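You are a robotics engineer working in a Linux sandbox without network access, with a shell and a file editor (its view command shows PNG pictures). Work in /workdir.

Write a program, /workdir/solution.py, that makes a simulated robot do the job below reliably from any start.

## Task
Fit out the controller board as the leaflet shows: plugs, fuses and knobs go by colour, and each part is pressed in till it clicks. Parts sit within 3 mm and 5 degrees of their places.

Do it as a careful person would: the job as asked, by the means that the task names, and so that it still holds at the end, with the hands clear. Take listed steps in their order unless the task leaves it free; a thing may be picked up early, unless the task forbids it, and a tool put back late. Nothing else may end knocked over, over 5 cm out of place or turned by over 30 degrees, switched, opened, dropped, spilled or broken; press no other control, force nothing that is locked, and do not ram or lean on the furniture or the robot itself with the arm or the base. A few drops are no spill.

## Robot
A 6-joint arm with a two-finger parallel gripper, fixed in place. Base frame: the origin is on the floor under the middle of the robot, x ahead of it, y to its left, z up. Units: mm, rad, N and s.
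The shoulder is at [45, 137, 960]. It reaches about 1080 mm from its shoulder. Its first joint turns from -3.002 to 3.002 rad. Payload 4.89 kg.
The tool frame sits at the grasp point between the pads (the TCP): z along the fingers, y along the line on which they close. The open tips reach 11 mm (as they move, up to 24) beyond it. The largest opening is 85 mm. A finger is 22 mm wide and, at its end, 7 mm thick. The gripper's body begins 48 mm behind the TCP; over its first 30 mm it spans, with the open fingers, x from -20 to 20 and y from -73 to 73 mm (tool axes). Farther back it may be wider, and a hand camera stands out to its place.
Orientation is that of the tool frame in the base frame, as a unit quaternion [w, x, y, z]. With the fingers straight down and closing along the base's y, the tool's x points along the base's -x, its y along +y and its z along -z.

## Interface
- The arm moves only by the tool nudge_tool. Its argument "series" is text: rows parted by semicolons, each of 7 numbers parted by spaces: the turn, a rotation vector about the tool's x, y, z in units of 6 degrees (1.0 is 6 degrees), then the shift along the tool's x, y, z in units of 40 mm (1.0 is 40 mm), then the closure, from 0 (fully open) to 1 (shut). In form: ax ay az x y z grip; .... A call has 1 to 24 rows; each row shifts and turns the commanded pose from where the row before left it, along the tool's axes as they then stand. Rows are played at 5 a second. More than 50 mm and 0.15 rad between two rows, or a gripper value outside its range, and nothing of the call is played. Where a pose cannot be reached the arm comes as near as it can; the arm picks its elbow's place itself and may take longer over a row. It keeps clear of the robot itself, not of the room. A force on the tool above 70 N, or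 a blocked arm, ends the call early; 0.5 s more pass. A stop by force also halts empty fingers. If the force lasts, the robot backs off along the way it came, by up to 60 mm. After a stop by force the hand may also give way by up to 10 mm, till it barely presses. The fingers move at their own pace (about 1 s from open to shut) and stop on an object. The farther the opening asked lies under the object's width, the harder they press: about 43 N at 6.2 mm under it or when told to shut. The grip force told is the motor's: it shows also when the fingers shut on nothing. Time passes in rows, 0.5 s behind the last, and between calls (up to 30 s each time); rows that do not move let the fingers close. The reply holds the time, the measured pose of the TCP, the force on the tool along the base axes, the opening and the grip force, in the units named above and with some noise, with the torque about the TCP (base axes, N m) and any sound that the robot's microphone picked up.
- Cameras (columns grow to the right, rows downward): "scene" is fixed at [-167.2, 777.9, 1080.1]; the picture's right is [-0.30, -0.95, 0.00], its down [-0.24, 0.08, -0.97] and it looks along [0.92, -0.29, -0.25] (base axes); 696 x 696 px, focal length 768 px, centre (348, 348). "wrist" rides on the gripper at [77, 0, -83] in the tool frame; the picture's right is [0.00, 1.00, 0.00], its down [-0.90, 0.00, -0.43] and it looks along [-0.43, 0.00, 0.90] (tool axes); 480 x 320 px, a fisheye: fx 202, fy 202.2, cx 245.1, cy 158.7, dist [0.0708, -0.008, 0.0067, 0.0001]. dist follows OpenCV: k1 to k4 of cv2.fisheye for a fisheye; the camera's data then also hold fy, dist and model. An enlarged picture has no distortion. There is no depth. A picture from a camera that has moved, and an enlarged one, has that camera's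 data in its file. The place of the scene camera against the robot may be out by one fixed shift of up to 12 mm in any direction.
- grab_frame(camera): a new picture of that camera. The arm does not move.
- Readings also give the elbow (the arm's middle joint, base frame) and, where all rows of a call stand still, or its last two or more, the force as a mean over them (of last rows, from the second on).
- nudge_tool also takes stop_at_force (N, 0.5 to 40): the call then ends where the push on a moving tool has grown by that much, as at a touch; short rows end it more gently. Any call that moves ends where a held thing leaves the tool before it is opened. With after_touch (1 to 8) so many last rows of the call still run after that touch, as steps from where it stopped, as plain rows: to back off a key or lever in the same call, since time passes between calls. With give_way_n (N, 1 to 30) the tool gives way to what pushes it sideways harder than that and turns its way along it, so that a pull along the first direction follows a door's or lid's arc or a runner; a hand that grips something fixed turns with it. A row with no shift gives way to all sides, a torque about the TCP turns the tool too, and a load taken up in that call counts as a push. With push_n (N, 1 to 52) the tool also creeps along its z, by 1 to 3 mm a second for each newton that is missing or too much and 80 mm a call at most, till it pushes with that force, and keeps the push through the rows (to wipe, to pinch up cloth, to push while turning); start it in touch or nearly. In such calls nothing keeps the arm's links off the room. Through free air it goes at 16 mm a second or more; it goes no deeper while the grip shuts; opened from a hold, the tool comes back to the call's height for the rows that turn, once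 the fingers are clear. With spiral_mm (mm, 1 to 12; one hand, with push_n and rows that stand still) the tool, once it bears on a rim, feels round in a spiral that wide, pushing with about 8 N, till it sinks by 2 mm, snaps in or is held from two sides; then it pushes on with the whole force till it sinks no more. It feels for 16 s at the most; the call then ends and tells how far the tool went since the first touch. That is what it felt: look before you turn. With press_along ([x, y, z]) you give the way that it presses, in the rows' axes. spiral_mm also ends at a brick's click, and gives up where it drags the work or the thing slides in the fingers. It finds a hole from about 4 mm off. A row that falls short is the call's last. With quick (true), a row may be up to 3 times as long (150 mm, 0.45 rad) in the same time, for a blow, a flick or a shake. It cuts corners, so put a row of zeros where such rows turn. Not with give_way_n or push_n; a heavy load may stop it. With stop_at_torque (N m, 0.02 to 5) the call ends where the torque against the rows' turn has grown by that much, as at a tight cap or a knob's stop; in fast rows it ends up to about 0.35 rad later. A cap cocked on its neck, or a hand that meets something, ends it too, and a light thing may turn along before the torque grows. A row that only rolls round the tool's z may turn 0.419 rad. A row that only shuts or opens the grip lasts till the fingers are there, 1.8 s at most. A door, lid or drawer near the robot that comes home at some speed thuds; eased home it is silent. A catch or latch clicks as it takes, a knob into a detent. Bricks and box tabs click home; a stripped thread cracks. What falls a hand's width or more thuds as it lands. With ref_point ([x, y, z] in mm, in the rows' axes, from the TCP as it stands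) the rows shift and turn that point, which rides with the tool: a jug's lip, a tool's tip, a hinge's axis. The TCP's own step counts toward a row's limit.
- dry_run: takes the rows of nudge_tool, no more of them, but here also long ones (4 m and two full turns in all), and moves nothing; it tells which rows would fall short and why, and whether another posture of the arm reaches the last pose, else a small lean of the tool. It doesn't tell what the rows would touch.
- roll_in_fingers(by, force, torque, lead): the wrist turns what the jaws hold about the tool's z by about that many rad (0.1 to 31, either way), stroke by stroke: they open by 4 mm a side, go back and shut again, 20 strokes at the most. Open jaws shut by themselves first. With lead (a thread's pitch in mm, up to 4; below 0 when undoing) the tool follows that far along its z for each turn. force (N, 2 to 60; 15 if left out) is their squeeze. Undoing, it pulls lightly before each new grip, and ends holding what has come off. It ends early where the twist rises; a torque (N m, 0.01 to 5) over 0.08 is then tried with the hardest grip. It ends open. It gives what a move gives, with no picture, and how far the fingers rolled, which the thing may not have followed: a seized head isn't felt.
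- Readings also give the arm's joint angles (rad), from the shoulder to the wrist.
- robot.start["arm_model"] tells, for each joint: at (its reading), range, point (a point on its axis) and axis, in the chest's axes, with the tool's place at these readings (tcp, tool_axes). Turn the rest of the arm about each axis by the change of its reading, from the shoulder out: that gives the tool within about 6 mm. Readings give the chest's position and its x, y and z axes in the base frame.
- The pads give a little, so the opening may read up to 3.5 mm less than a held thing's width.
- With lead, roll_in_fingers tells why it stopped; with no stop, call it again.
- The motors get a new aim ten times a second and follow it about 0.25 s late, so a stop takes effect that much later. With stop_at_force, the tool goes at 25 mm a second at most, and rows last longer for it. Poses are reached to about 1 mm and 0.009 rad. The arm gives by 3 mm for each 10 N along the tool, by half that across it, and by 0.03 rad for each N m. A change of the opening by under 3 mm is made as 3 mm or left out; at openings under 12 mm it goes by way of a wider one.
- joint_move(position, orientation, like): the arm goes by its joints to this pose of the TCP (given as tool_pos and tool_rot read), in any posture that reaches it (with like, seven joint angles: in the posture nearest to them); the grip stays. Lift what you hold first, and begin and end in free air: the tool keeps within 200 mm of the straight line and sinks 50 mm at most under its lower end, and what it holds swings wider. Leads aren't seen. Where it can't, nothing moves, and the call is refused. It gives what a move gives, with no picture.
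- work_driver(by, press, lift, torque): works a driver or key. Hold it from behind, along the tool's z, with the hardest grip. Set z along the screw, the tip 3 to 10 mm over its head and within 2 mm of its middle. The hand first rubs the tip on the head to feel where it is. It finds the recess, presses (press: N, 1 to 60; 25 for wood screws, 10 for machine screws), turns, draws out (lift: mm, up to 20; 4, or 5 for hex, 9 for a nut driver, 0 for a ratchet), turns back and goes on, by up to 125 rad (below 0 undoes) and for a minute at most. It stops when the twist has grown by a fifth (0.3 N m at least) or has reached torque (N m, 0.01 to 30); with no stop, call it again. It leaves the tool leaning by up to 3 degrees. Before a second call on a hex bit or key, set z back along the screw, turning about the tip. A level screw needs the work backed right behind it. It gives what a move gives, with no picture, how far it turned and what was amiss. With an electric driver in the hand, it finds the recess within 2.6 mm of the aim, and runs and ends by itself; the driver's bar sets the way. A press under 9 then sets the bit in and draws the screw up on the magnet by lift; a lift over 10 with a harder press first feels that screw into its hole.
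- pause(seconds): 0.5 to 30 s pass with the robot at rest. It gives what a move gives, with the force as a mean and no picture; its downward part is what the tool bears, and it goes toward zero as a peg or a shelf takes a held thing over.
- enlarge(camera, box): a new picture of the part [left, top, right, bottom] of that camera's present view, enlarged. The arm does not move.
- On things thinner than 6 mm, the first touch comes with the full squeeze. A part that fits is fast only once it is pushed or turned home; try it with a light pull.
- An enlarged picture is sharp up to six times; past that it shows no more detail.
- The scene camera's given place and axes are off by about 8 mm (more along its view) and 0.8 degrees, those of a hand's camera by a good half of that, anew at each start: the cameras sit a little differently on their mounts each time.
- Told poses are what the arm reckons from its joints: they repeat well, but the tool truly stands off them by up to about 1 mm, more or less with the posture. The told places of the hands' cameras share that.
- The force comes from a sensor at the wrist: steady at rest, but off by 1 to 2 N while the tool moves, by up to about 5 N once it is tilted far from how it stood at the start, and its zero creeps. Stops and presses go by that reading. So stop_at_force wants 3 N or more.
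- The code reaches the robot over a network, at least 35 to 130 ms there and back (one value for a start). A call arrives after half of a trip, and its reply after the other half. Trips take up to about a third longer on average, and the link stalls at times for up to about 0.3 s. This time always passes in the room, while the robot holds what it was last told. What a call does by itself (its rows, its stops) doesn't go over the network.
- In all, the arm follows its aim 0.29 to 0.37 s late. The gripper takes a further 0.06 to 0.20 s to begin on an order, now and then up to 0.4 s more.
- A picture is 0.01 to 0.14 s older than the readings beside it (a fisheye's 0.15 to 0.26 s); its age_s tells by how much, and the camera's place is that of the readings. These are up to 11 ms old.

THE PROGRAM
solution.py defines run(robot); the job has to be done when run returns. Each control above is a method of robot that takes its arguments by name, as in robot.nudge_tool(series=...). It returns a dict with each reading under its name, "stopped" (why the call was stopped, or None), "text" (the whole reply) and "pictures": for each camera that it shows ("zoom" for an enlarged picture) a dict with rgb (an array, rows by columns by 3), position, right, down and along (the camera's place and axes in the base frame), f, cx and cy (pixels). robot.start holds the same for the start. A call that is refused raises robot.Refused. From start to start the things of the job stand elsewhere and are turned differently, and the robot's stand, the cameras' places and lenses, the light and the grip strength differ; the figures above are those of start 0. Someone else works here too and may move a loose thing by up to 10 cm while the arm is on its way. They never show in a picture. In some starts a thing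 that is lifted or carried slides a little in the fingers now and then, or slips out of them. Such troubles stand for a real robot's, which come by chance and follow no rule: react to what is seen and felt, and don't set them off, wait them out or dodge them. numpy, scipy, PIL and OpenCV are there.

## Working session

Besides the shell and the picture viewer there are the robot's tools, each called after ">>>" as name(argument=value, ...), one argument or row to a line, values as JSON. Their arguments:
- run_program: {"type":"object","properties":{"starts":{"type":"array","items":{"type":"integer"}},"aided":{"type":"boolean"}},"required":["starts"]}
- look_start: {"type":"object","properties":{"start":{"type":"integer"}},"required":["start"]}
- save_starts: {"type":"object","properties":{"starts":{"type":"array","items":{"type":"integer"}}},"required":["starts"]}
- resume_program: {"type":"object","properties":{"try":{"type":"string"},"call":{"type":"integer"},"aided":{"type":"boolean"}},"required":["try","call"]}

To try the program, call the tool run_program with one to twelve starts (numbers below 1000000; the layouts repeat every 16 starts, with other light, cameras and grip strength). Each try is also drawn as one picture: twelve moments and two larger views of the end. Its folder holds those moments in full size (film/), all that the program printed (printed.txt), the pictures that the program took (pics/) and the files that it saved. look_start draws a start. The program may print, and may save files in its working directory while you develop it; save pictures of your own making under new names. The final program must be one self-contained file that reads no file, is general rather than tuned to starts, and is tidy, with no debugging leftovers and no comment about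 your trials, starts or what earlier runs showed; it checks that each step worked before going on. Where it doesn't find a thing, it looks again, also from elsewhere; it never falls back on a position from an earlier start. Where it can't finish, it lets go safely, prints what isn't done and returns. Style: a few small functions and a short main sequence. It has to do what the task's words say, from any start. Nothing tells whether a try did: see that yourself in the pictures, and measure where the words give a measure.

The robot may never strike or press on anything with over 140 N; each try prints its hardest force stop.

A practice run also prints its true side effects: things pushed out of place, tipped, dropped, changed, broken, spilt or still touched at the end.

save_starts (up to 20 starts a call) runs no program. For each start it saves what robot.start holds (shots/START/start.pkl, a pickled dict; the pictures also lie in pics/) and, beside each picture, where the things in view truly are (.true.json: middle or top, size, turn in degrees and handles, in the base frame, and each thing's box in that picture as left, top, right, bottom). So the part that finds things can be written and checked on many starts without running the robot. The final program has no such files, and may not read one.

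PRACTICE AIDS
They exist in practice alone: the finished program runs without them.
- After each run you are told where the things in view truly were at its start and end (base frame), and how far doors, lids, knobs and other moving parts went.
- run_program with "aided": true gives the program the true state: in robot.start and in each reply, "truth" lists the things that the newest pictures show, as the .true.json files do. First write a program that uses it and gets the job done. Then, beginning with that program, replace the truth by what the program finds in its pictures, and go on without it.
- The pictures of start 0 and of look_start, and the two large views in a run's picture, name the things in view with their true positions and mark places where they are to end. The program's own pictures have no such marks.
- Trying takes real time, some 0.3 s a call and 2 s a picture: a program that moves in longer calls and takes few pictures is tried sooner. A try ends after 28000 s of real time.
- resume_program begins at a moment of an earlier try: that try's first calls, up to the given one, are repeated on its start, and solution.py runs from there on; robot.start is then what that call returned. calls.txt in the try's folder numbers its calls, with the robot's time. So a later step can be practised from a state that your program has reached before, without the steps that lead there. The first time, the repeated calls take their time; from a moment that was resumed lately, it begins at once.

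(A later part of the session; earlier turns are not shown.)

```bash
cd /workdir/dev; cat src/25_view.py src/27_find.py src/30_hand.py
```

```text
# ---------------------------------------------------------------- pictures

# Ranges of hue, saturation and value.
COLOURS = {"green": [((75, 165), (0.2, 1), (0.15, 1))],
           "orange": [((10, 42), (0.72, 1), (0.3, 1)), ((28, 43), (0.3, 1), (0.93, 1))],
           "copper": [((5, 38), (0.68, 1), (0.15, 1))],
           "yellow": [((43, 66), (0.3, 1), (0.3, 1))],
           "red": [((-25, 11), (0.35, 1), (0.15, 1))],
           "blue": [((212, 245), (0.28, 1), (0.15, 1)), ((200, 245), (0.66, 1), (0.15, 1))],
           "purple": [((250, 305), (0.2, 1), (0.15, 1))],
           "white": [((-30, 330), (0, 0.22), (0.55, 1))],
           "grey": [((-30, 330), (0, 0.19), (0.45, 1))],
           "black": [((-30, 330), (0, 0.25), (0, 0.5)), ((-30, 330), (0, 1), (0, 0.15))]}


def camera_pose(picture):
    return pose(np.c_[picture["right"], picture["down"], picture["along"]], picture["position"])


class View:
    """A picture without distortion, and where its camera stood."""

    def __init__(self, picture, frame=np.eye(4), error=np.eye(4)):
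        self.pose = frame @ camera_pose(picture) @ error
        self.f, self.centre, self.rgb = picture["f"], np.array([picture["cx"], picture["cy"]]) - 0.5, picture["rgb"]
        self.free = np.ones(self.rgb.shape[:2], np.uint8)

    @property
    @functools.lru_cache(10)
    def soft(self):
        return cv2.GaussianBlur(np.sqrt(self.rgb / np.float32(255)), (0, 0), 1)

    @functools.lru_cache(40)
    def shows(self, colour):
        """Per pixel: 1 where it has the colour, -1 where it has another, 0 where it is too dark to tell."""
        hsv = cv2.cvtColor(self.soft ** 2, cv2.COLOR_RGB2HSV)
        hsv[..., 0] = (hsv[..., 0] + 30) % 360 - 30
        has = np.any([cv2.inRange(hsv, *np.array(box, float).T + [[-1e-4], [1e-4]]) for box in COLOURS[colour]], 0)
        lit = hsv[..., 2] > max(min(box[2][0] for box in COLOURS[colour]), 0.15)
        return cv2.GaussianBlur(np.where(has, 1, -1.0 * lit).astype(np.float32) * self.free, (0, 0), 1.5)

    @functools.lru_cache(12)
    def grain(self, blur):
        """Per pixel: the products xx, xy and yy of the picture's slopes, evened out and blurred."""
        x, y = (cv2.Sobel(self.soft, -1, *order) / 4 for order in ((1, 0), (0, 1)))
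        products = np.stack([np.einsum("ijk,ijk->ij", a, b) for a, b in ((x, x), (x, y), (y, y))], -1)
        products *= (self.free / (products[..., 0] + products[..., 2] + 0.05 ** 2))[..., None]
        return cv2.GaussianBlur(products, (0, 0), blur) * np.float32(np.hypot(1, blur / 1.5))

    def sees(self, point):
        at = self.pixels(inv(self.pose), point[None])
        return abs(at - self.centre).max() < 900 and sample(self.free, at + 30 * np.array([[1, 0], [-1, 0], [0, 1], [0, -1]])).min() > 0.9

    def pixels(self, T, points):
        """Where points of a thing show; T is its pose in the camera's frame."""
        points = moved(T, points)
        return self.centre + self.f * points[..., :2] / np.maximum(points[..., 2:], 1)

    def on_level(self, pixels, height):
        """The points at a height that pixels show."""
        rays = np.c_[(pixels - self.centre) / self.f, np.ones(len(pixels))] @ self.pose[:3, :3].T
        return self.pose[:3, 3] + rays * (height - self.pose[2, 3]) / rays[:, 2:]

    def cover(self, solids, T):
        """Leaves out what these solids hide."""
        for solid in solids:
            corners = self.pixels(inv(self.pose) @ T, solid.corners)
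            hull = cv2.convexHull(np.clip(corners, -9000, 9000).astype(np.int32))
            cv2.fillConvexPoly(self.free, hull, 0)
            cv2.polylines(self.free, [hull], True, 0, 9)


def sample(image, pixels):
    flat = pixels.astype(np.float32).reshape(-1, pixels.shape[-2], 2)
    return cv2.remap(image, flat, None, cv2.INTER_LINEAR).reshape(pixels.shape[:-1] + image.shape[2:])


def match_edges(view, shape, T, reach, slide=0):
    """For the shape's visible edges: points, normals in the picture, the nearby picture edges and their strength.
    With slide, the outline as a whole is first shifted to where it fits best."""
    points, directions = shape.outline(inv(T)[:3, 3])
    if not len(points):
        return points, np.zeros((0, 2)), np.zeros((0, 2)), np.zeros(0)
    at = view.pixels(T, points)
    along = view.pixels(T, points + 0.1 * directions) - at
    along /= norm(along, axis=1, keepdims=True) + 1e-9
    normals, offsets = along[:, ::-1] * (1, -1), np.arange(-reach - slide - 1, reach + slide + 2)
    lines = at[:, None] + normals[:, None] * offsets[:, None]
    profiles = sum(sample(view.soft, lines + along[:, None] * aside) for aside in (-2, 0, 2)) / 3
    usable = sample(view.free, lines)
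    slopes = norm(profiles[:, 2:] - profiles[:, :-2], axis=2) * (usable[:, 2:] * usable[:, :-2] > 0.9)
    offsets, rows = offsets[1:-1], np.arange(len(points))
    shifts = np.array([s for s in itertools.product(range(-slide, slide + 1, 2), repeat=2) if np.hypot(*s) <= slide])
    across = np.round(shifts @ normals.T).astype(int)
    expected = across[np.minimum(slopes, 0.1)[rows, across + reach + slide].sum(1).argmax()]
    peaks = np.pad((slopes[:, 1:-1] >= slopes[:, 2:]) & (slopes[:, 1:-1] > slopes[:, :-2]), ((0, 0), (1, 1)))
    apart = (offsets - expected[:, None]) / reach
    best = (np.minimum(slopes, 0.12) * peaks * (abs(apart) < 1) * np.exp(-1.4 * apart ** 2)).argmax(1)
    before, top, after = (slopes[rows, best + i] for i in (-1, 0, 1))
    found = offsets[best] + np.clip(0.5 * (before - after) / np.minimum(before - 2 * top + after, -1e-6), -1, 1)
    strength = peaks[rows, best] * (top > 0.02) * np.minimum(top / 0.08, 1)
    seen = usable[:, reach + slide + 1] > 0.9
    return points[seen], normals[seen], (at + normals * found[:, None])[seen], strength[seen]


def fit_edges(shape, views, place, doubt, reaches=(10, 7, 5, 4, 3, 3), slide=0):
    """The numbers x at which the shape, put at place(x, view) before each camera, lies on the pictures' edges,
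    and the share of its outline that is then borne out. doubt tells how far each number may be from zero."""
    x = np.zeros(len(doubt))
    for round_, reach in enumerate(reaches):
        matches = [match_edges(view, shape, place(x, view), reach, slide * (round_ < 2)) for view in views]

        def misses(x):
            return np.concatenate([((view.pixels(place(x, view), points) - found) * normals).sum(1)
                                   for view, (points, normals, found, _) in zip(views, matches)])

        strength, miss = np.concatenate([match[3] for match in matches]), misses(x)
        slopes = np.stack([misses(x + nudge) - miss for nudge in np.diag(doubt) * 1e-3], 1) * 1e3
        change = np.zeros(len(x))
        for softness in (reach + slide * (round_ < 2), reach / 2, reach / 4, reach / 4):
            weights = 0.1 * strength / (1 + ((miss + slopes @ change) / softness) ** 2)
            change = -np.linalg.solve(slopes.T * weights @ slopes + np.eye(len(x)), slopes.T * weights @ miss + x / doubt)
        x = x + change * doubt
    return x, (strength * (abs(misses(x)) < 1.5)).sum() / max(len(strength), 20)
# ---------------------------------------------------------------- finding parts

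RESTS = np.array([turn(Z, yaw) @ lie for lie, span in ((turn(X, 90), 360), (turn(Y, 90), 360), (np.eye(4), 180))
                  for yaw in range(0, span, 15)])
FLIPS = np.array([np.eye(4), turn(X, 180), *turn(Z, np.array([45, 90, 135])), *turn(Y, np.array([90, 270])), *turn(X, np.array([90, 270]))])
RANDOM = np.random.default_rng(0)


def in_the_open(points):
    """Whether points stand out of the holders and sockets."""
    return points[..., 2] > FITTINGS.under(points)[..., 0] - 1.5


def likeness(part, views, poses, blur):
    """How well the part, at each of the poses, explains the pictures' colours and edges. blur is in mm."""
    shape, total = part.rough, 0
    edges, points = shape.edges.astype(np.float32), moved(poses, shape.points)
    ground = np.where(poses[:, 2:3, 2] > 0.97, FLOOR.under(points)[..., 0], FITTINGS.under(points)[..., 0])
    sunk = (ground - points[..., 2] - 1.5).clip(0, 3).sum(1)
    exposed = shape.exposed * in_the_open(points)
    skins = [(colour, skin.astype(np.float32), in_the_open(moved(poses, skin[:, :3]))) for colour, skin in shape.skins]
    for view in views:
        T = (inv(view.pose) @ poses).astype(np.float32)
        eyes = -(T[:, None, :3, 3] @ T[:, :3, :3])[:, 0]
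        distance = norm(eyes, axis=1).mean()
        for colour, skin, bare in skins:
            facing = np.maximum(eyes @ skin[:, 3:].T - (skin[:, :3] * skin[:, 3:]).sum(1), 0) / distance
            total += (facing * bare * sample(view.shows(colour), view.pixels(T, skin[:, :3]))).sum(1)
        first, second = (eyes @ edges[:, i:i + 3].T > (edges[:, :3] * edges[:, i:i + 3]).sum(1) for i in (6, 9))
        at = view.pixels(T, edges[:, :3])
        x, y = np.moveaxis(view.pixels(T, edges[:, :3] + edges[:, 3:6]) - at, -1, 0)
        xx, xy, yy = np.moveaxis(sample(view.grain(max(1, round(blur * view.f / distance))), at), -1, 0)
        across = ((xx - yy) * (y * y - x * x) - 4 * xy * x * y) / (x * x + y * y + 1e-6)
        weight = np.where(edges[:, 12] > 0, first != second, first | second) * exposed * sample(view.free, at)
        total += 5 * shape.gap * (weight * (np.clip(across, 0, 1) - 0.25)).sum(1)
    return total / len(views) - 2 * shape.gap * sunk - 30 * (poses[:, 2, 2] < -0.8)


def climb(part, views, poses, spread, blurs):
    """Improves each pose by trying others round it, ever nearer. Gives the poses and their likeness, the best first."""
    middle = shift(*part.shape.middle)
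    for round_, blur in enumerate(blurs):
        tries = RANDOM.normal(size=(len(poses), 48, 6)) * spread * 0.8 ** round_
        tries[:, 0] = 0
        scores = likeness(part, views, ((poses @ middle)[:, None] @ step(tries.reshape(-1, 6)).reshape(-1, 48, 4, 4) @ inv(middle)).reshape(-1, 4, 4), blur)
        best = np.take_along_axis(tries, np.argsort(-scores.reshape(-1, 48))[:, :5, None], 1)
        poses = poses @ middle @ step(np.average(best, 1, (4, 2, 2, 1, 1))) @ inv(middle)
    scores = likeness(part, views, poses, blurs[-1])
    return poses[np.argsort(-scores)], np.sort(scores)[::-1]


def sharpen(part, views, T, doubt=(3, 3, 3, 0.2, 0.2, 0.2)):
    """A nearby pose that lies exactly on the pictures' edges, and the share of the outline that does."""
    middle = shift(*part.shape.middle)
    shape = part.shape.with_edges(in_the_open(moved(T, part.shape.points)))
    x, share = fit_edges(shape, views, lambda x, view: inv(view.pose) @ T @ middle @ step(x) @ inv(middle),
                         np.array(doubt), (12, 9, 7, 5, 4, 3, 3))
    return T @ middle @ step(x) @ inv(middle), share


def polish(part, views, poses):
    """The best pose near these or near their look-alikes: its likeness, the pose and its share of the outline."""
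    middle, spread = shift(*part.shape.middle), np.array([2, 2, 2, 0.17, 0.17, 0.17])
    poses = climb(part, views, poses, spread, (1.5, 1.5, 1.5, 1, 1, 1))[0]
    poses = np.r_[poses[1:4], poses[0] @ middle @ FLIPS @ inv(middle)]
    poses = climb(part, views, poses, spread * 0.8, (1.5, 1.5, 1, 1, 1, 0.6, 0.6))[0]
    fits = [sharpen(part, views, T) for T in poses[:4]]
    scores = likeness(part, views, np.array([T for T, _ in fits]), 0.3)
    return (scores.max(), *fits[scores.argmax()])


def locate(part, views, spot):
    """The best pose of a part near a spot, however it lies."""
    views = [view for view in views if view.sees(spot)]
    if len(views) < 2:
        return -np.inf, None, 0
    rests = RESTS @ shift(*-part.shape.middle)
    rests = pose(at=np.outer(-moved(rests, part.rough.points)[..., 2].min(1), Z)) @ rests
    floors = (PCB, PCB + 9) if (abs(spot[:2]) < (110, 75)).all() else (1, MAT + 1)
    offsets = pose(at=list(itertools.product((-6, 0, 6), (-6, 0, 6), floors)))
    poses = shift(*spot[:2], 0) @ offsets @ rests[:, None]
    scores = likeness(part, views, poses.reshape(-1, 4, 4), 2).reshape(poses.shape[:2])
    best = np.argsort(-scores.max(1))[:14]
    standing = [shift(*holder.middle[:2], MAT + 1) for holder in HOLDERS if norm((holder.middle - spot)[:2]) < 12]
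    return polish(part, views, np.array([*poses[best, scores.argmax(1)[best]], *standing]))


def spots(colour, views):
    """Places that stand out in a colour, the clearest first."""
    grid = np.stack(np.meshgrid(np.arange(-450, 390, 2.0), np.arange(-200, 260, 2.0), 14.0), -1)[:, :, 0]
    pixels = [view.pixels(inv(view.pose), grid) for view in views]
    level = sum(sample(view.shows(colour), at).clip(0) for view, at in zip(views, pixels))
    level /= np.maximum(sum(sample(view.free, at) for view, at in zip(views, pixels)), 1)
    peaks = cv2.GaussianBlur(level, (0, 0), 3) - cv2.GaussianBlur(level, (0, 0), 10)
    tops = (peaks == cv2.dilate(peaks, np.ones((11, 11)))) & (peaks > 0.07)
    return grid[tops][np.argsort(-peaks[tops])]


def find(wanted, views, known, on_board):
    """Gives the wanted parts the poses that the pictures bear out best, clear of the known parts."""
    found, taken = [], [part.middle for part in known]
    for colour in dict.fromkeys(part.colour for part in wanted):
        kinds = {part.name: part for part in wanted if part.colour == colour}
        places = [spot for spot in spots(colour, views) if (on_board or (abs(spot[:2]) > (116, 81)).any())
                  and all(norm((spot - middle)[:2]) > 10 for middle in taken)]
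        for spot, part in itertools.product(places[:12], kinds.values()):
            score, T, share = locate(part, views, spot)
            if score > 0:
                misses = sum(norm(moved(T, part.shape.middle) - miss) < 12 for miss in part.misses)
                found.append((score * share * 0.2 ** misses, T, part.name))
    for score, T, name in sorted(found, key=lambda entry: -entry[0]):
        part = next((part for part in wanted if part.name == name and part.pose is None), None)
        if part and all(norm(moved(T, part.shape.middle) - middle) > 14 for middle in taken):
            part.pose = T
            taken.append(part.middle)
            note("found", name, part.middle.round(), round(score))  # dev
# ---------------------------------------------------------------- the arm and its hand

DOWN = turn(Y, 180)


class Trouble(Exception):
    """A step did not work out."""


def tip(width):
    """How far the fingertips reach beyond the TCP: they swing on an arc."""
    return np.sqrt(57.15 ** 2 - (width / 2 - 6.2) ** 2) - 33.15


@functools.cache
def fingers(width):
    """Pads and their backings, in the tool frame."""
    end = tip(width)
    return Shape([Solid(size, end - 37.5, end - short, (0, side * (width / 2 + out))) for side in (-1, 1)
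                  for size, out, short in (((22, 6.5), 3.25, 0), ((14.5, 7), 10, 6.5))], gap=2)


@functools.cache
def body(width):
    """Points on the rest of the hand: knuckles, links, housing, plug box and camera."""
    solids = [*(Solid((28, 30), tip(width) - 60, tip(width) - 36.5, (0, side * (width / 2 + 15))) for side in (-1, 1)),
              Solid((40, min(width + 84, 146)), -55, -35), Solid((40, 146), -100, -55), Solid(80, -200, -100),
              Solid((24, 34), -120, -83, (-42, 0)), Solid((34, 30), -115, -81, (80, 0))]
    return np.array([row[:3] for solid in solids for row in (*solid.edges(9), *solid.skin(18))])


class Hand:
    """Moves the tool. Poses are given in the work frame, which is the base frame until the board is found."""

    def __init__(self, robot):
        self.robot, self.reading, self.frame, self.closure, self.clicks = robot, robot.start, np.eye(4), 0.0, 0
        self.lens = robot.start["pictures"]["wrist"]
        self.camera, self.camera_error = inv(self.pose) @ camera_pose(self.lens), np.eye(4)
        model = robot.start["arm_model"]
        points, across = np.array(model["point"] + [model["tcp"]]), np.array(model["axis"][1])
        self.side, self.inset = (points[6] - points[[0, 4]]) @ across
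        points -= np.outer((points - points[0]) @ across, across)
        self.shoulder = points[1] + robot.start["chest position"]
        self.arm = norm(points[1] - points[3]) + norm(points[3] - points[4])
        self.wrist = norm(np.cross(points[5] - points[7], model["axis"][6]))
        self.length = abs((points[5] - points[7]) @ model["axis"][6])

    @property
    def pose(self):
        w, x, y, z = self.reading["tool_rot"]
        return inv(self.frame) @ pose(Rotation.from_quat([x, y, z, w]).as_matrix(), self.reading["tool_pos"])

    @property
    def width(self):
        return self.reading["gripper_width"]

    def posture(self, T):
        """For tool poses: whether the arm reaches them, its last joint's angle and the middles of its wrist joints."""
        T = self.frame @ T
        axis = T[..., :3, 2]
        second = T[..., :3, 3] - self.length * axis
        out = second - self.shoulder
        swing = np.arctan2(out[..., 1], out[..., 0]) - np.arcsin(np.minimum(self.side / norm(out[..., :2], axis=-1), 1))
        across = np.stack([-np.sin(swing), np.cos(swing), 0 * swing], -1)
        link = np.cross(across, axis)
        bend = norm(link, axis=-1)
        link = link / np.maximum(bend, 1e-9)[..., None]
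        first = second + self.wrist * link
        stretch = norm(first - self.inset * across - self.shoulder, axis=-1)
        roll = np.arctan2(-(link * T[..., :3, 1]).sum(-1), (link * T[..., :3, 0]).sum(-1))
        fine = (stretch < self.arm - 12) & (stretch > 300) & (bend > 0.35) & (abs(roll) < 2.98)
        joints = np.stack([second, first, first - self.inset * across], -2)
        return fine, roll, moved(inv(self.frame), joints)

    def way(self, *poses, stride=48, sweep=0.14):
        """Steps through poses: straight, and rolling the way round that the last joint allows."""
        steps = []
        for start, goal in zip(poses, poses[1:]):
            ends = []
            for T in (start, goal):
                axis = np.cross(-Z, T[:3, 2])
                lean = axis * np.arctan2(norm(axis), -T[2, 2]) / max(norm(axis), 1e-9)
                upright = Rotation.from_rotvec(-lean).as_matrix() @ T[:3, :3] @ DOWN[:3, :3]
                ends.append(np.r_[T[:3, 3], lean, np.arctan2(upright[1, 0], upright[0, 0])])
            change = ends[1] - ends[0]
            rolled = self.posture(start)[1] - self.posture(goal)[1]
            change[6] += 2 * np.pi * np.round((rolled - change[6]) / (2 * np.pi))
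            count = int(max(norm(change[:3]) / stride, (norm(change[3:6]) + abs(change[6])) / sweep)) + 1
            q = ends[0] + np.outer(np.arange(1, count + 1) / count, change)
            steps.append(step(q[:, :6]) @ turn(Z, np.degrees(q[:, 6])) @ DOWN)
        return np.concatenate(steps)

    def follow(self, poses, rest=2, **options):
        """Plays poses as rows, then rests; tells why it was stopped, if it was."""
        poses = np.array([self.pose, *poses])
        steps = unstep(inv(poses[:-1]) @ poses[1:]) if len(poses) > 1 else []
        rows = [[*s[3:] / np.radians(6), *s[:3] / 40, self.closure] for s in [*steps, *np.zeros((rest, 6))]]
        for first in range(0, len(rows), 24):
            series = ";".join(" ".join(f"{value:.5f}" for value in row) for row in rows[first:first + 24])
            self.reading = self.robot.nudge_tool(series=series, **options)
            self.clicks += self.reading.get("heard", "").count("snap")
            trace(self, len(rows), options)  # dev
            if self.reading["stopped"]:
                break
        return self.reading["stopped"]

    def go(self, goal, stride=48, **options):
        return self.follow(self.way(self.pose, goal, stride=stride), **options)

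    def open_to(self, width):
        closure = float(np.clip(1 - width / 85, 0, 1))
        if closure != self.closure:
            self.closure = closure
            self.follow([], rest=1)

    def enlarge(self, point, half):
        """An enlarged picture round a point, as the hand camera sees it now."""
        x, y, z = moved(inv(self.pose @ self.camera @ self.camera_error), point)
        lens, angle = self.lens, np.arctan2(np.hypot(x, y), z)
        radius = lens["f"] * angle * np.polyval([*lens["dist"][::-1], 1], angle ** 2)
        centre = np.array([lens["cx"], lens["cy"]]) + radius * np.array([x, y]) / max(np.hypot(x, y), 1e-9)
        centre = np.clip(centre, half, np.array(lens["rgb"].shape[1::-1]) - half).astype(int)
        box = [int(value) for value in (*centre - half, *centre + half)]
        return View(self.robot.enlarge(camera="wrist", box=box)["pictures"]["zoom"], inv(self.frame), self.camera_error)
```

```bash
cd /workdir/dev; cat src/40_cell.py src/45_survey.py src/50_plan.py
```

```text
# ---------------------------------------------------------------- moving about and looking

CARRY = 68
MARGINS = (0.5, 1.5, 3, 7)
SLANTS = np.array([turn(Z, round_) @ turn(Y, slant) @ turn(Z, roll) @ DOWN for slant in range(0, 71, 10)
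                   for round_ in range(0, 360, 20 if slant else 360) for roll in range(0, 360, 15)])


class Cell:
    """The hand, and what is known of the table."""

    def __init__(self, robot):
        self.hand, self.parts, self.held = Hand(robot), kit(), np.zeros((0, 3))
        self.leaflet = shift(115, 118, 0) @ turn(X, -30)
        self.map()

    def map(self, *without):
        """Renews the relief from the parts' poses."""
        parts = [(solid, part.pose) for part in self.parts if part.pose is not None and part not in without for solid in part.shape.solids]
        self.relief = Relief(FLOORS + HOLDERS + BOARD.solids + BYSTANDERS, [(LEAFLET.solids[0], self.leaflet), *parts], MARGINS)

    def room(self, poses, width):
        """Whether the arm reaches these poses with its wrist and the hand's body clear of everything."""
        fine, _, joints = self.hand.posture(poses)
        round_joint = 62 * np.array([-Z, Y, (Y - Z) / 2 ** 0.5, (X - Z) / 2 ** 0.5, (-X - Z) / 2 ** 0.5])
        wrist = (joints[:, :, None] + round_joint).reshape(len(poses), -1, 3)
        fine &= (wrist[..., 2] > self.relief.under(wrist)[..., -1]).all(1)
        fine[fine] = self.relief.gaps(poses[fine], body(round(width)))[:, -1] > 5
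        return fine

    def route(self, start, goal, width, held):
        """A way between two poses that passes over everything on the table, or None."""
        hand, points = self.hand, np.r_[fingers(round(width)).points[::4], body(round(width)), held]

        def lifted(poses, height):
            return pose(at=np.outer(np.maximum(0, height - moved(poses, points)[..., 2].min(1)), Z)) @ poses

        middle = shift(0, -60, 100) @ turn(Z, 90) @ DOWN
        for height, detour in itertools.product((CARRY, CARRY + 40), ([], [middle])):
            ends = lifted(np.array([start, *detour, goal]), height)
            over = lifted(np.r_[ends[:1], hand.way(*ends, stride=14, sweep=0.046)], height)
            if self.room(over, width).all() and (self.relief.gaps(over, points)[:, -1] > 4).all():
                return np.r_[hand.way(start, over[0]), over[3::3], over[-1:], hand.way(over[-1], goal)]
        return None

    def travel(self, goals):
        """Goes to the first of these poses to which there is a way."""
        for goal in goals:
            way = self.route(self.hand.pose, goal, self.hand.width, self.held)
            if way is not None:
                stopped = self.hand.follow(way, rest=3)
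                if stopped:
                    raise Trouble(stopped)
                return
        raise Trouble("there is no way there")

    def look(self, point, side, distance=175, half=40):
        """An enlarged picture of a point, taken from as near to a direction as can be."""
        hand = self.hand
        hand.open_to(85)
        sight = hand.camera @ turn(X, half / 7)
        poses = np.concatenate([shift(*point) @ SLANTS @ shift(0, 0, -far) @ inv(sight) for far in (distance, distance + 60)])
        off = np.arccos(np.clip(-(poses @ sight)[:, :3, 2] @ side / norm(side), -1, 1))
        swing = norm(poses[:, :3, 2] - hand.pose[:3, 2], axis=1) + abs(hand.posture(poses)[1] - hand.posture(hand.pose)[1])
        cost = off + 0.05 * swing + 0.15 * (1 + poses[:, 2, 2]) + np.repeat((0, 0.25), len(SLANTS))
        chunks = (chunk[self.room(chunk, 85)] for chunk in np.array_split(poses[np.argsort(cost)], 40))
        goals = (T for chunk in chunks for T in chunk[self.relief.gaps(chunk, fingers(85).points[::4])[:, -1] > 25])
        self.travel(itertools.islice(goals, 60))
        return self.picture(point, half)

    def picture(self, point, half):
        view = self.hand.enlarge(point, half)
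        view.cover(fingers(round(self.hand.width)).solids, self.hand.pose)
        return view
# ---------------------------------------------------------------- learning where things are

def green_patches(view):
    """Outlines of the green patches in a picture, the largest first."""
    red, green, blue = cv2.split(view.soft ** 2)
    mask = cv2.morphologyEx(((green > 1.25 * red) & (green > 1.1 * blue) & (green > 0.1)).astype(np.uint8), cv2.MORPH_CLOSE, np.ones((9, 9)))
    outlines = cv2.findContours(mask, cv2.RETR_EXTERNAL, cv2.CHAIN_APPROX_NONE)[0]
    return [outline[:, 0] for outline in sorted(outlines, key=cv2.contourArea, reverse=True)[:3]]


def find_board(hand, height=772):
    """Sets the work frame roughly, from a look down on the green board. height is a first guess."""
    scene = View(hand.robot.start["pictures"]["scene"])
    spots = [scene.on_level(patch, height).mean(0) for patch in green_patches(scene)]
    for spot in spots + [turn(Z, angle)[:3, 0] * 750 + height * Z for angle in (35, 15, 55, -5)]:
        facing = turn(Z, np.degrees(np.arctan2(spot[1], spot[0])))
        above = shift(*spot) @ facing @ shift(-80, 0, 250) @ DOWN
        if not hand.posture(above)[0] or hand.go(above, rest=3):
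            continue
        view = hand.enlarge(spot, 100)
        for patch in green_patches(view):
            middle, sides, angle = cv2.minAreaRect(view.on_level(patch, height)[:, :2].astype(np.float32))
            scale = np.sqrt(214 * 144 / max(np.prod(sides), 1))
            if abs(scale - 1) < 0.25 and abs(max(sides) * scale - 214) < 12:
                eye = view.pose[:3, 3]
                frame = shift(*eye + (np.r_[middle, height] - eye) * scale - PCB * Z) @ turn(Z, angle + 90 * (sides[0] < sides[1]))
                hand.frame = frame @ turn(Z, 180 * (frame[:3, 1] @ facing[:3, 0] < 0))
                return
    raise Trouble("the board was not found")


def toward(bearing, slant):
    return (turn(Z, bearing) @ turn(Y, slant))[:3, 2]


def calibrate(cell):
    """Finds the board's exact pose and the hand camera's true place on the tool from views all round."""
    sights = ((-60, -90, 50), (60, -90, 0), (60, -20, 50), (-60, 0, 20), (0, 70, 30), (60, 130, 30), (-60, 180, 50), (60, 200, 10))
    views = [cell.look((x, 0, PCB), toward(bearing, slant), 220, 70) for x, bearing, slant in sights]

    def board(x):
        return shift(*x[6:9]) @ turn(Z, x[9])

    doubt = np.array([6, 6, 6, 0.01, 0.01, 0.01, 10, 10, 10, 3])
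    x, share = fit_edges(BOARD, views, lambda x, view: inv(view.pose @ step(x[:6])) @ board(x), doubt, (8, 8, 6, 4, 3, 3), slide=44)
    cell.hand.frame, cell.hand.camera_error = cell.hand.frame @ board(x), cell.hand.camera_error @ step(x[:6])
    note("calibrate", x[:3], x[3:6] * 1000, share, cell.hand.frame[:3, 3])  # dev
    return share > 0.4


def find_leaflet(cell, views):
    def leaflet(x, along):
        return shift(along + x[0], 119 + x[1], 0) @ turn(Z, x[2]) @ turn(X, -30)

    views = [view for view in views if view.pose[1, 3] > 0]
    fits = [(*fit_edges(LEAFLET, views, lambda x, view: inv(view.pose) @ leaflet(x, along), np.array([4, 3, 1]), (8, 6, 4, 3)), along)
            for along in range(95, 140, 5)]
    x, share, along = max(fits, key=lambda fit: fit[1])
    cell.leaflet = leaflet(x, along)
    note("leaflet", cell.leaflet[:3, 3], x[2], [round(fit[1], 2) for fit in fits])  # dev


def survey(cell, round_):
    """Looks the whole table over for the loose parts; each round from other places."""
    rows = [[(x, y, 10) for x in np.arange(first, last, 116) + 29 * (round_ % 3)] for y, first, last in
            ((-115, -390, 380), (0, -380 + 58, 380), (105, -390, 380), (195, -360, -100))]
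    side = toward(130 * round_, 15 * (round_ > 0))
    views = [cell.look(point, side, 260, 85) for i, points in enumerate(rows) for point in points[::(-1) ** i]]
    keep("survey%d" % round_, views)  # dev
    if round_ == 0:
        find_leaflet(cell, views)
    for view in views:
        view.cover(LEAFLET.solids, cell.leaflet)
    loose = [part for part in cell.parts if not part.done]
    for part in loose:
        part.pose = None
    find(loose, views, [part for part in cell.parts if part.done], round_ > 0)
    cell.map()


def inspect(cell, part):
    """Looks at a part from close by for its exact pose; tells whether it is there."""
    spot = part.middle
    foot = np.degrees(np.arctan2(-part.pose[1, 2], -part.pose[0, 2])) if part.pose[2, 2] < 0.9 else 180
    views = [cell.look(spot, toward(foot + bearing, slant)) for bearing, slant in ((120, 30), (240, 30), (0, 45))]
    score, T, share = locate(part, views, spot)
    note("inspect", part.name, spot.round(), round(max(score, -999)), round(share, 2), T is not None and unstep(inv(part.pose) @ T))  # dev
    keep("inspect", views, part, T)  # dev
    if score < 150 or share < 0.35:
        return False
    part.pose = T
    return True
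# ---------------------------------------------------------------- choosing a grip

WIDER, LOOSER = 7, 5  # how much more than its width the fingers open to take a part, and to leave it
ACROSS, DEEP = np.arange(-24, 25), np.arange(-20, 20)


class Move:
    """A part taken with a grip (the tool's pose in its frame) at one pose and left at another."""

    def __init__(self, cost, part, width, grip, start, goal):
        self.cost, self.part, self.width, self.grip, self.start, self.goal = cost, part, width, grip, start, goal

    @property
    def held(self):
        return moved(inv(self.grip), self.part.rough.points)

    @property
    def fits(self):
        return norm(self.goal[:3, 3] - self.part.seat[:3, 3]) < 5


def face(shape, axis):
    """The width across an axis, and points on what the pads can meet there, with their weights."""
    lowest, rows = (shape.middles - shape.halves)[:, axis].min(), []
    for solid in shape.solids:
        if (solid.middle - solid.half)[axis] < lowest + 0.4:
            half = solid.half * (np.arange(3) != axis)
            if solid.round:
                half[:2] = np.minimum(half[:2], 2.5)
            points = solid.middle + list(itertools.product(*(spaced(-h, h, 1) for h in half)))
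            points[:, axis] = shape.middle[axis]
            rows.append(np.c_[points, np.full(len(points), max(1, 4 / max(1, round(2 * np.sort(half)[1]))))])
    return round(shape.size[axis]), np.concatenate(rows)[:, :3], np.concatenate(rows)[:, 3]


def pad_places(part, frame, width, points, weights):
    """Grips in a given orientation, and the cost of their holding little of the part."""
    across, _, deep = moved(inv(frame), points).T
    areas = weights * np.clip((11 - abs(across - ACROSS[:, None])) / 1.2, 0, 1) @ np.clip((DEEP - deep[:, None]) / 1.2, 0, 1)
    across, deep = np.meshgrid(ACROSS, DEEP, indexing="ij")
    fine = (areas > 8) & (deep - moved(inv(frame), part.rough.points)[:, 2].min() < 36)
    fine &= (areas < 70) | ((across % 2 == 0) & (deep % 2 == 0))
    grips = frame @ pose(at=np.c_[across[fine], 0 * across[fine], deep[fine] - tip(width)])
    return grips, 2 * np.exp(-areas[fine] / 10) + 5 / areas[fine]


def upward(T):
    """The steepest way up that runs along the pads."""
    up = Z - T[:3, 1] * T[2, 1]
    return up / norm(up)


def finger_cost(relief, poses, widths, rises=(0,)):
    """The cost of the fingers coming near things at these poses, and on the way up from them."""
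    points = np.concatenate([fingers(width).points + rise * upward(poses[0]) @ poses[0, :3, :3] for width in widths for rise in rises])
    heights = points @ poses[0, 2, :3]
    gaps = relief.gaps(poses, points[heights < heights.min() + 32])
    return np.where(gaps[:, 0] > 0.4, np.exp(-gaps.clip(0) / 0.8) @ (0.8, 0.5, 0.15, 0.02), np.inf)


def posture_cost(cell, poses, width):
    """The cost of leaning and rolling the tool; infinite where arm or hand have no room."""
    usable = (poses[..., 2, 2] < -0.35) & (abs(poses[..., 2, 1]) < 0.75)
    if usable.any():
        usable[usable] = cell.room(poses[usable], width + WIDER)
    return np.where(usable, 0.1 * np.arccos(-poses[..., 2, 2].clip(-1, 1)) ** 2 + 0.01 * cell.hand.posture(poses)[1] ** 2, np.inf)


def moves(cell, part, start, goals, stride):
    """The best move for each orientation of the fingers on the part, from a pose to one of the goals."""
    starts = start[None]
    if part.kind is knob:
        starts = start @ turn(Z, np.degrees(np.arctan2(-start[2, 0], start[2, 1])) + np.arange(0, 360, 30))
    for axis in (0, 2) if part.kind is knob else (0, 1, 2):
        width, points, weights = face(part.shape, axis)
        square = shift(*points.mean(0)) @ (turn(Z, 90), np.eye(4), turn(X, 90))[axis] @ DOWN
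        frames = (square @ turn(Y, np.arange(-180, 180, stride))[:, None] @ turn(Z, np.array([0, 180]))).reshape(-1, 4, 4)
        takes, leaves = (posture_cost(cell, poses @ frames[:, None] @ shift(0, 0, -tip(width) - 4), width) for poses in (starts, goals))
        leaves += 0.15 * (1 - (goals @ frames[:, None])[..., 2, 0])  # the camera sees a socket best from above
        for frame, take, leave in zip(frames, takes, leaves):
            if np.isfinite(take.min() + leave.min()):
                grips, costs = pad_places(part, frame, width, points, weights)
                take = finger_costs(cell, starts, take, grips, (width, width + WIDER), (0, 10))
                fine = np.isfinite(take.min(0))
                leave = finger_costs(cell, goals, leave, grips[fine], (width, width + LOOSER), (0,))
                costs = (costs + take.min(0))[fine] + leave.min(0) + 0.3 * (axis == 2)
                if np.isfinite(costs).any():
                    best = costs.argmin()
                    yield Move(costs[best], part, width, grips[fine][best], starts[take[:, fine][:, best].argmin()], goals[leave[:, best].argmin()])


def finger_costs(cell, poses, costs, grips, widths, rises):
    """A table of costs, by the part's pose and by grip. Only the four cheapest poses are gone into."""
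    table = np.full((len(poses), len(grips)), np.inf)
    for i in np.argsort(costs)[:4]:
        if np.isfinite(costs[i]) and len(grips):
            table[i] = costs[i] + finger_cost(cell.relief, poses[i] @ grips, widths, rises)
    return table


def plan(cell, part, start, goal, stride=5):
    """The best move of a part to a goal that the arm can make, or None."""
    goals = raised(goal, 2) @ turn(Z, np.arange(0, 360, 30 if part.kind is knob else 180))
    for move in sorted(moves(cell, part, start, goals, stride), key=lambda move: move.cost)[:20]:
        ends = np.array([move.start, move.goal]) @ move.grip
        if cell.room(ends, move.width + WIDER).all() and cell.route(*ends, move.width, move.held) is not None:
            return move
    return None


def free_spots(cell, near):
    """Two level places with room round them."""
    grid = np.stack(np.meshgrid(np.arange(-330, 301, 2.0), np.arange(-196, 91, 2.0), 0), -1)[:, :, 0]
    grid[..., 2] = cell.relief.under(grid)[..., 1]
    level = (cv2.morphologyEx(grid[..., 2], cv2.MORPH_GRADIENT, np.ones((3, 3))) < 0.5) & (grid[..., 2] < MAT + 1)
    room = 2 * cv2.distanceTransform(np.pad(level, 1).astype(np.uint8), cv2.DIST_L2, 3)[1:-1, 1:-1]
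    grid, worth = grid.reshape(-1, 3), np.minimum(room, 44).ravel()
    worth -= (norm(grid - near, axis=1) + norm(grid - (0, -100, 0), axis=1)) / 60
    first = grid[worth.argmax()]
    return first, grid[np.where(norm(grid - first, axis=1) > 100, worth, -np.inf).argmax()]


def rests(cell, part):
    """Poses in which a part can be laid aside."""
    lies = {fuse: [turn(X, 90)], card: [turn(X, 90)], knob: [np.eye(4), turn(X, 90)], transformer: [np.eye(4), turn(X, 90)]}
    lies = lies.get(part.kind, [turn(X, 90), np.eye(4), turn(X, 90) @ turn(Z, 90)])
    for spot, lie, yaw in itertools.product(free_spots(cell, part.middle), lies, (0, -60, 60, -120, 120, 180)):
        T = turn(Z, yaw) @ lie @ shift(*-part.shape.middle)
        yield shift(*spot - moved(T, part.rough.points)[:, 2].min() * Z) @ T


def next_move(cell, part):
    """The move to a part's seat; or, where that is awkward, to a place from which it is easier; or None."""
    fair = 1.9 if part.kind is fuse else 1.0
    cell.map(part)
    best = plan(cell, part, part.pose, part.seat)
    cost = best.cost if best else 20
    for rest in itertools.takewhile(lambda _: cost > fair, rests(cell, part)):
        first = plan(cell, part, part.pose, rest, 15)
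        if first and first.cost < cost:
            second = plan(cell, part, rest, part.seat)
            both = max(first.cost, second.cost if second else 10) + 0.2
            if both < cost:
                best, cost = first, both
    return best
```

```bash
cd /workdir/dev; cat src/60_act.py src/90_run.py lab.py xbase.py kv.py; cat ../solution.py; ls ../runs
```

```text
# ---------------------------------------------------------------- taking, placing and pressing

def take(cell, move):
    """Grips a part and lifts it."""
    hand, part = cell.hand, move.part
    hand.open_to(move.width + WIDER)
    up = upward(move.start @ move.grip)
    cell.travel([shift(*28 * up) @ move.start @ move.grip])
    view = cell.picture(part.middle, 45)
    seen, share = sharpen(part, [view], move.start, (0.7, 0.7, 0.7, 0.02, 0.02, 0.02))
    note("before", round(share, 2), moved(seen, part.shape.middle) - part.middle)  # dev
    keep("before", [view], part, seen)  # dev
    if share < 0.3:
        raise Trouble("the part has moved")
    goal = seen @ move.grip
    hand.go(shift(*12 * up) @ goal, stride=5, stop_at_force=6) or hand.go(goal, stride=2.5, stop_at_force=5)
    if norm(hand.pose[:3, 3] - goal[:3, 3]) > 2.5:
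        raise Trouble("something is in the fingers' way")
    hand.open_to(0)
    note("gripped", hand.width, unstep(inv(goal) @ hand.pose))  # dev
    if not -3.5 < hand.width - move.width < 1.5:
        raise Trouble("the grip missed")
    move.grip = move.grip @ step(unstep(inv(goal) @ hand.pose) * (1, 0, 1, 0, 1, 0))
    cell.held = move.held
    stopped = hand.go(shift(*16 * up) @ hand.pose, stride=6, rest=0)
    if stopped:
        raise Trouble(stopped)


def sight(cell, move):
    """Looks at the held part over its goal, and corrects grip and goal by what is seen."""
    hand, part = cell.hand, move.part
    expected = hand.pose @ inv(move.grip)
    view = cell.picture(moved(expected, part.shape.middle - 8 * Z), 55)
    across = abs(move.grip[:3, 1]).round()
    free = np.r_[1 - across, across]
    seen, share = sharpen(part, [view], expected, np.where(free, (1, 1, 1, 0.05, 0.05, 0.05), (0.7, 0.7, 0.7, 0.02, 0.02, 0.02)))
    note("in hand", round(share, 2), unstep(inv(expected) @ seen) * (1, 1, 1, 57, 57, 57))  # dev
    move.grip = inv(seen) @ hand.pose
    keep("hand", [view], part, seen)  # dev
    if not move.fits:
        return move.goal
    view.cover(part.shape.solids, seen)
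    for other in cell.parts:
        if other.done:
            view.cover(other.shape.solids, other.pose)
    near = BOARD.with_edges(norm(BOARD.points - part.seat[:3, 3], axis=1) < 45)
    x, share = fit_edges(near, [view], lambda x, view: inv(view.pose) @ shift(*x), np.array([1, 1, 0.5]))
    note("board", round(share, 2), x)  # dev
    keep("board", [view], None, shift(*x))  # dev
    return shift(*x) @ move.goal


def lower(cell, move):
    """Sets the held part into its socket, or down on the table."""
    hand = cell.hand
    cell.travel([raised(move.goal, 18) @ move.grip])
    goal = sight(cell, move) @ move.grip
    hand.go(raised(goal, 10), stride=3, stop_at_force=5)
    note("over", hand.pose[:3, 3] - goal[:3, 3])  # dev
    hand.go(raised(goal, -3.5), stride=1.5, stop_at_force=4)
    note("down", hand.pose[:3, 3] - goal[:3, 3], hand.clicks)  # dev
    if hand.pose[2, 3] - goal[2, 3] > 1.5 and move.fits:
        keep("rim", [cell.picture(move.goal[:3, 3], 55)], move.part, hand.pose @ inv(move.grip))  # dev
        hand.follow([], rest=3, push_n=7, spiral_mm=3, press_along=list(-hand.pose[2, :3]))
        note("spiral", hand.pose[:3, 3] - goal[:3, 3], hand.clicks, hand.reading["text"][:200])  # dev
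    move.part.pose = hand.pose @ inv(move.grip)
    return hand.pose[2, 3] - goal[2, 3] < 1.5


def let_go(cell, width):
    hand = cell.hand
    hand.open_to(width)
    cell.held = np.zeros((0, 3))
    hand.go(shift(*30 * upward(hand.pose)) @ hand.pose, stride=8, rest=0)


def press(cell, part):
    """Presses a part home with the shut fingertips; tells whether it clicked."""
    hand = cell.hand
    hand.open_to(0)
    top = part.seat @ shift(0, 0, part.shape.solids[0].high * 0 + max(solid.high for solid in part.shape.solids) + tip(0)) @ turn(Z, 90) @ DOWN
    cell.travel([raised(top, 14)])
    hand.go(raised(top, -3), stride=2, stop_at_force=4)
    note("touch", hand.pose[:3, 3] - top[:3, 3], hand.clicks)  # dev
    clicks = hand.clicks
    if hand.pose[2, 3] - top[2, 3] < 8:
        hand.go(raised(top, -14), stride=1.5, stop_at_force=30)
        note("pressed", hand.pose[:3, 3] - top[:3, 3], hand.clicks)  # dev
    hand.go(raised(top, 25), stride=10, rest=0)
    return hand.clicks > clicks
def fit(cell, part):
    for attempt in range(5):
        try:
            if part.pose is None or not inspect(cell, part):
                cell.rounds += 1
                survey(cell, cell.rounds)
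                continue
            move = next_move(cell, part)
            note("move", move and (round(move.cost, 2), move.fits, move.width, move.goal[:3, 3].round(), [round(np.degrees(np.arccos(-(T @ move.grip)[2, 2]))) for T in (move.start, move.goal)], round((move.goal @ move.grip)[2, 0], 1)))  # dev
            if move is None:
                return
            take(cell, move)
            clicks = cell.hand.clicks
            lower(cell, move)
            let_go(cell, move.width + LOOSER)
            cell.map()
            if move.fits and (press(cell, part) or cell.hand.clicks > clicks):
                part.pose, part.done = part.seat, True
                cell.map()
                return
        except Trouble as trouble:
            note("TROUBLE", trouble)  # dev
            let_go(cell, max(cell.hand.width + LOOSER, 20))
            cell.map()


def run(robot):
    cell = Cell(robot)
    cell.rounds = 0
    CELL.append(cell)  # dev
    find_board(cell.hand)
    calibrate(cell) or calibrate(cell)
    survey(cell, 0)
    for part in cell.parts:
        fit(cell, part)
    print("not done:", [part.name for part in cell.parts if not part.done], cell.hand.reading["time_s"], time.process_time())
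import sys,pickle,time,glob,os,json
sys.path.insert(0,'/workdir/dev')
for _f in sorted(glob.glob('/workdir/dev/src/*.py')): exec(compile(open(_f).read(),_f,'exec'))
np.set_printoptions(precision=2,suppress=True,linewidth=150)
def say(h,msg=''):
    r=h.reading; extra={k:v for k,v in r.items() if k in('heard',) or k.startswith('out of')}
    print(f"{r['time_s']:.1f} {msg} p={h.pose[:3,3]} F={inv(h.frame)[:3,:3]@r['wrist_force']} w={h.width} g={r['finger_force']} {(r['stopped'] or '')[:50]} {extra or ''}")
def pack(v): return dict(pose=v.pose,f=v.f,centre=v.centre,png=cv2.imencode('.png',v.rgb)[1],free=cv2.imencode('.png',v.free.astype(np.uint8))[1],tag=getattr(v,'tag',None))
def unpack(d):
    T=d['pose']; v=View(dict(right=T[:3,0],down=T[:3,1],along=T[:3,2],position=T[:3,3],f=d['f'],cx=d['centre'][0]+.5,cy=d['centre'][1]+.5,rgb=cv2.imdecode(d['png'],1)))
    v.free=cv2.imdecode(d['free'],0); v.tag=d['tag']; return v
def draw(v,shape,T,crop=None,size=None,im=None,col=(255,0,255)):
    C=inv(v.pose)@T; P,D=shape.outline(inv(C)[:3,3]); im=v.rgb.copy() if im is None else im; uv=v.pixels(C,P)
    if crop:
        c=v.pixels(C,shape.middle); k=size/(2*crop); A=np.array([[k,0,size/2-k*c[0]],[0,k,size/2-k*c[1]]]); im=cv2.warpAffine(im,A,(size,size),flags=cv2.INTER_CUBIC); uv=uv*k+A[:,2]
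    for p in np.clip(uv,-1e4,1e4): cv2.circle(im,tuple(int(q) for q in np.round(p*16)),10,col,-1,cv2.LINE_AA,4)
    return im
def truth(s): return json.load(open('/workdir/shots/%d/pics/000_scene.true.json'%(s%16)))['things']
CELL=[]; LOG=[None]; KEPT=[0]
def _log(*a):
    if not CELL: return
    if LOG[0] is None: LOG[0]=open('log.txt','w')
    print('%6.1f'%CELL[0].hand.reading['time_s'],*a,file=LOG[0],flush=True)
def note(*a): _log(*a)
def trace(h,n,options):
    r=h.reading; _log('      .',n,{k:v for k,v in options.items() if k!='press_along'} or '',h.pose[:3,3],'F',inv(h.frame)[:3,:3]@r['wrist_force'],'w',h.width,(r['stopped'] or '')[:70],{k:v for k,v in r.items() if k=='heard' or k.startswith('out of')} or '')
def keep(tag,views,part=None,T=None):
    if not CELL: return
    KEPT[0]+=1; c=CELL[0]; _log('      keep',KEPT[0],tag)
    pickle.dump(dict(tag=tag,views=[pack(v) for v in views],part=part and c.parts.index(part),T=T,hand=c.hand.pose,frame=c.hand.frame,leaflet=c.leaflet,poses=[p.pose for p in c.parts],done=[p.done for p in c.parts]),open('k%03d.pkl'%KEPT[0],'wb'))
exec(open('/workdir/dev/lab.py').read())
IDX=[0,1,2,3,5,6,7,10,11,12,4,8,9,13,14,15]
C={**pickle.load(open('/workdir/dev/close0.pkl','rb')),**pickle.load(open('/workdir/dev/close1.pkl','rb'))}
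STARTS=[16,33,2,3,4,5,6,23,8,9,10,11,12,13,14,15]
def begin(robot):
    s=int(os.getcwd().split('start')[-1]); cell=Cell(robot); CELL.append(cell)
    find_board(cell.hand); calibrate(cell)
    for i in range(16): cell.parts[IDX[i]].pose=C[STARTS[s%16],i][0]
    cell.map(); return cell,s
def get(cell,part):
    while True:
        assert inspect(cell,part); move=next_move(cell,part); take(cell,move)
        print('move',move.cost,move.fits,move.width,(move.goal@move.grip)[:3,2],(move.goal@move.grip)[2,0])
        if move.fits: return move
        lower(cell,move); let_go(cell,move.width+LOOSER); cell.map()
exec(open('data.py').read())
K=kit(); run=glob.glob('/workdir/runs/'+sys.argv[1])[0]; ims=[];lab=[]
size=int(os.environ.get('S',380)); crop=int(os.environ.get('C',190))
for n in sys.argv[2:]:
    k=pickle.load(open(run+'/k%03d.pkl'%int(n.rstrip('r')),'rb'))
    for d in k['views']:
        v=unpack(d); v.rgb=(np.sqrt(v.rgb/255.)*255).astype(np.uint8)
        if k['T'] is None or n.endswith('r'): ims.append(cv2.resize(v.rgb,(size,size),interpolation=cv2.INTER_AREA))
        elif k['part'] is None: ims.append(cv2.resize(draw(v,BOARD,k['T']),(size,size),interpolation=cv2.INTER_AREA))
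        else: ims.append(draw(v,K[k['part']].shape,k['T'],crop,size))
        lab.append(n+' '+k['tag'])
mont(ims,min(len(ims),1520//size),labels=lab)
exec(open('/workdir/dev/xbase.py').read())
def run(robot):
    cell,s=begin(robot); h=cell.hand
    V=[cell.look((u,v,28),toward(*side),170,55) for side in ((0,0),(0,40),(180,40),(-90,45),(90,25)) for u,v in ((-60,45),(-60,-25),(0,-25),(0,45),(65,45),(65,-25))]
    keep('sockets',V)
002_start1
003_start0
004_start0
005_start0
006_start0
007_start0
007_start1
007_start20
007_start7
008_start1
008_start20
008_start37
008_start7
009_start0
010_start0
011_start0
011_start1
011_start37
011_start7
012_start16
012_start2
012_start23
012_start3
012_start33
012_start4
012_start5
012_start6
013_start10
013_start11
013_start12
013_start13
013_start14
013_start15
013_start8
013_start9
014_start0
014_start4
015_start100
015_start116
015_start20
015_start36
015_start4
015_start52
015_start68
015_start84
016_start4
```

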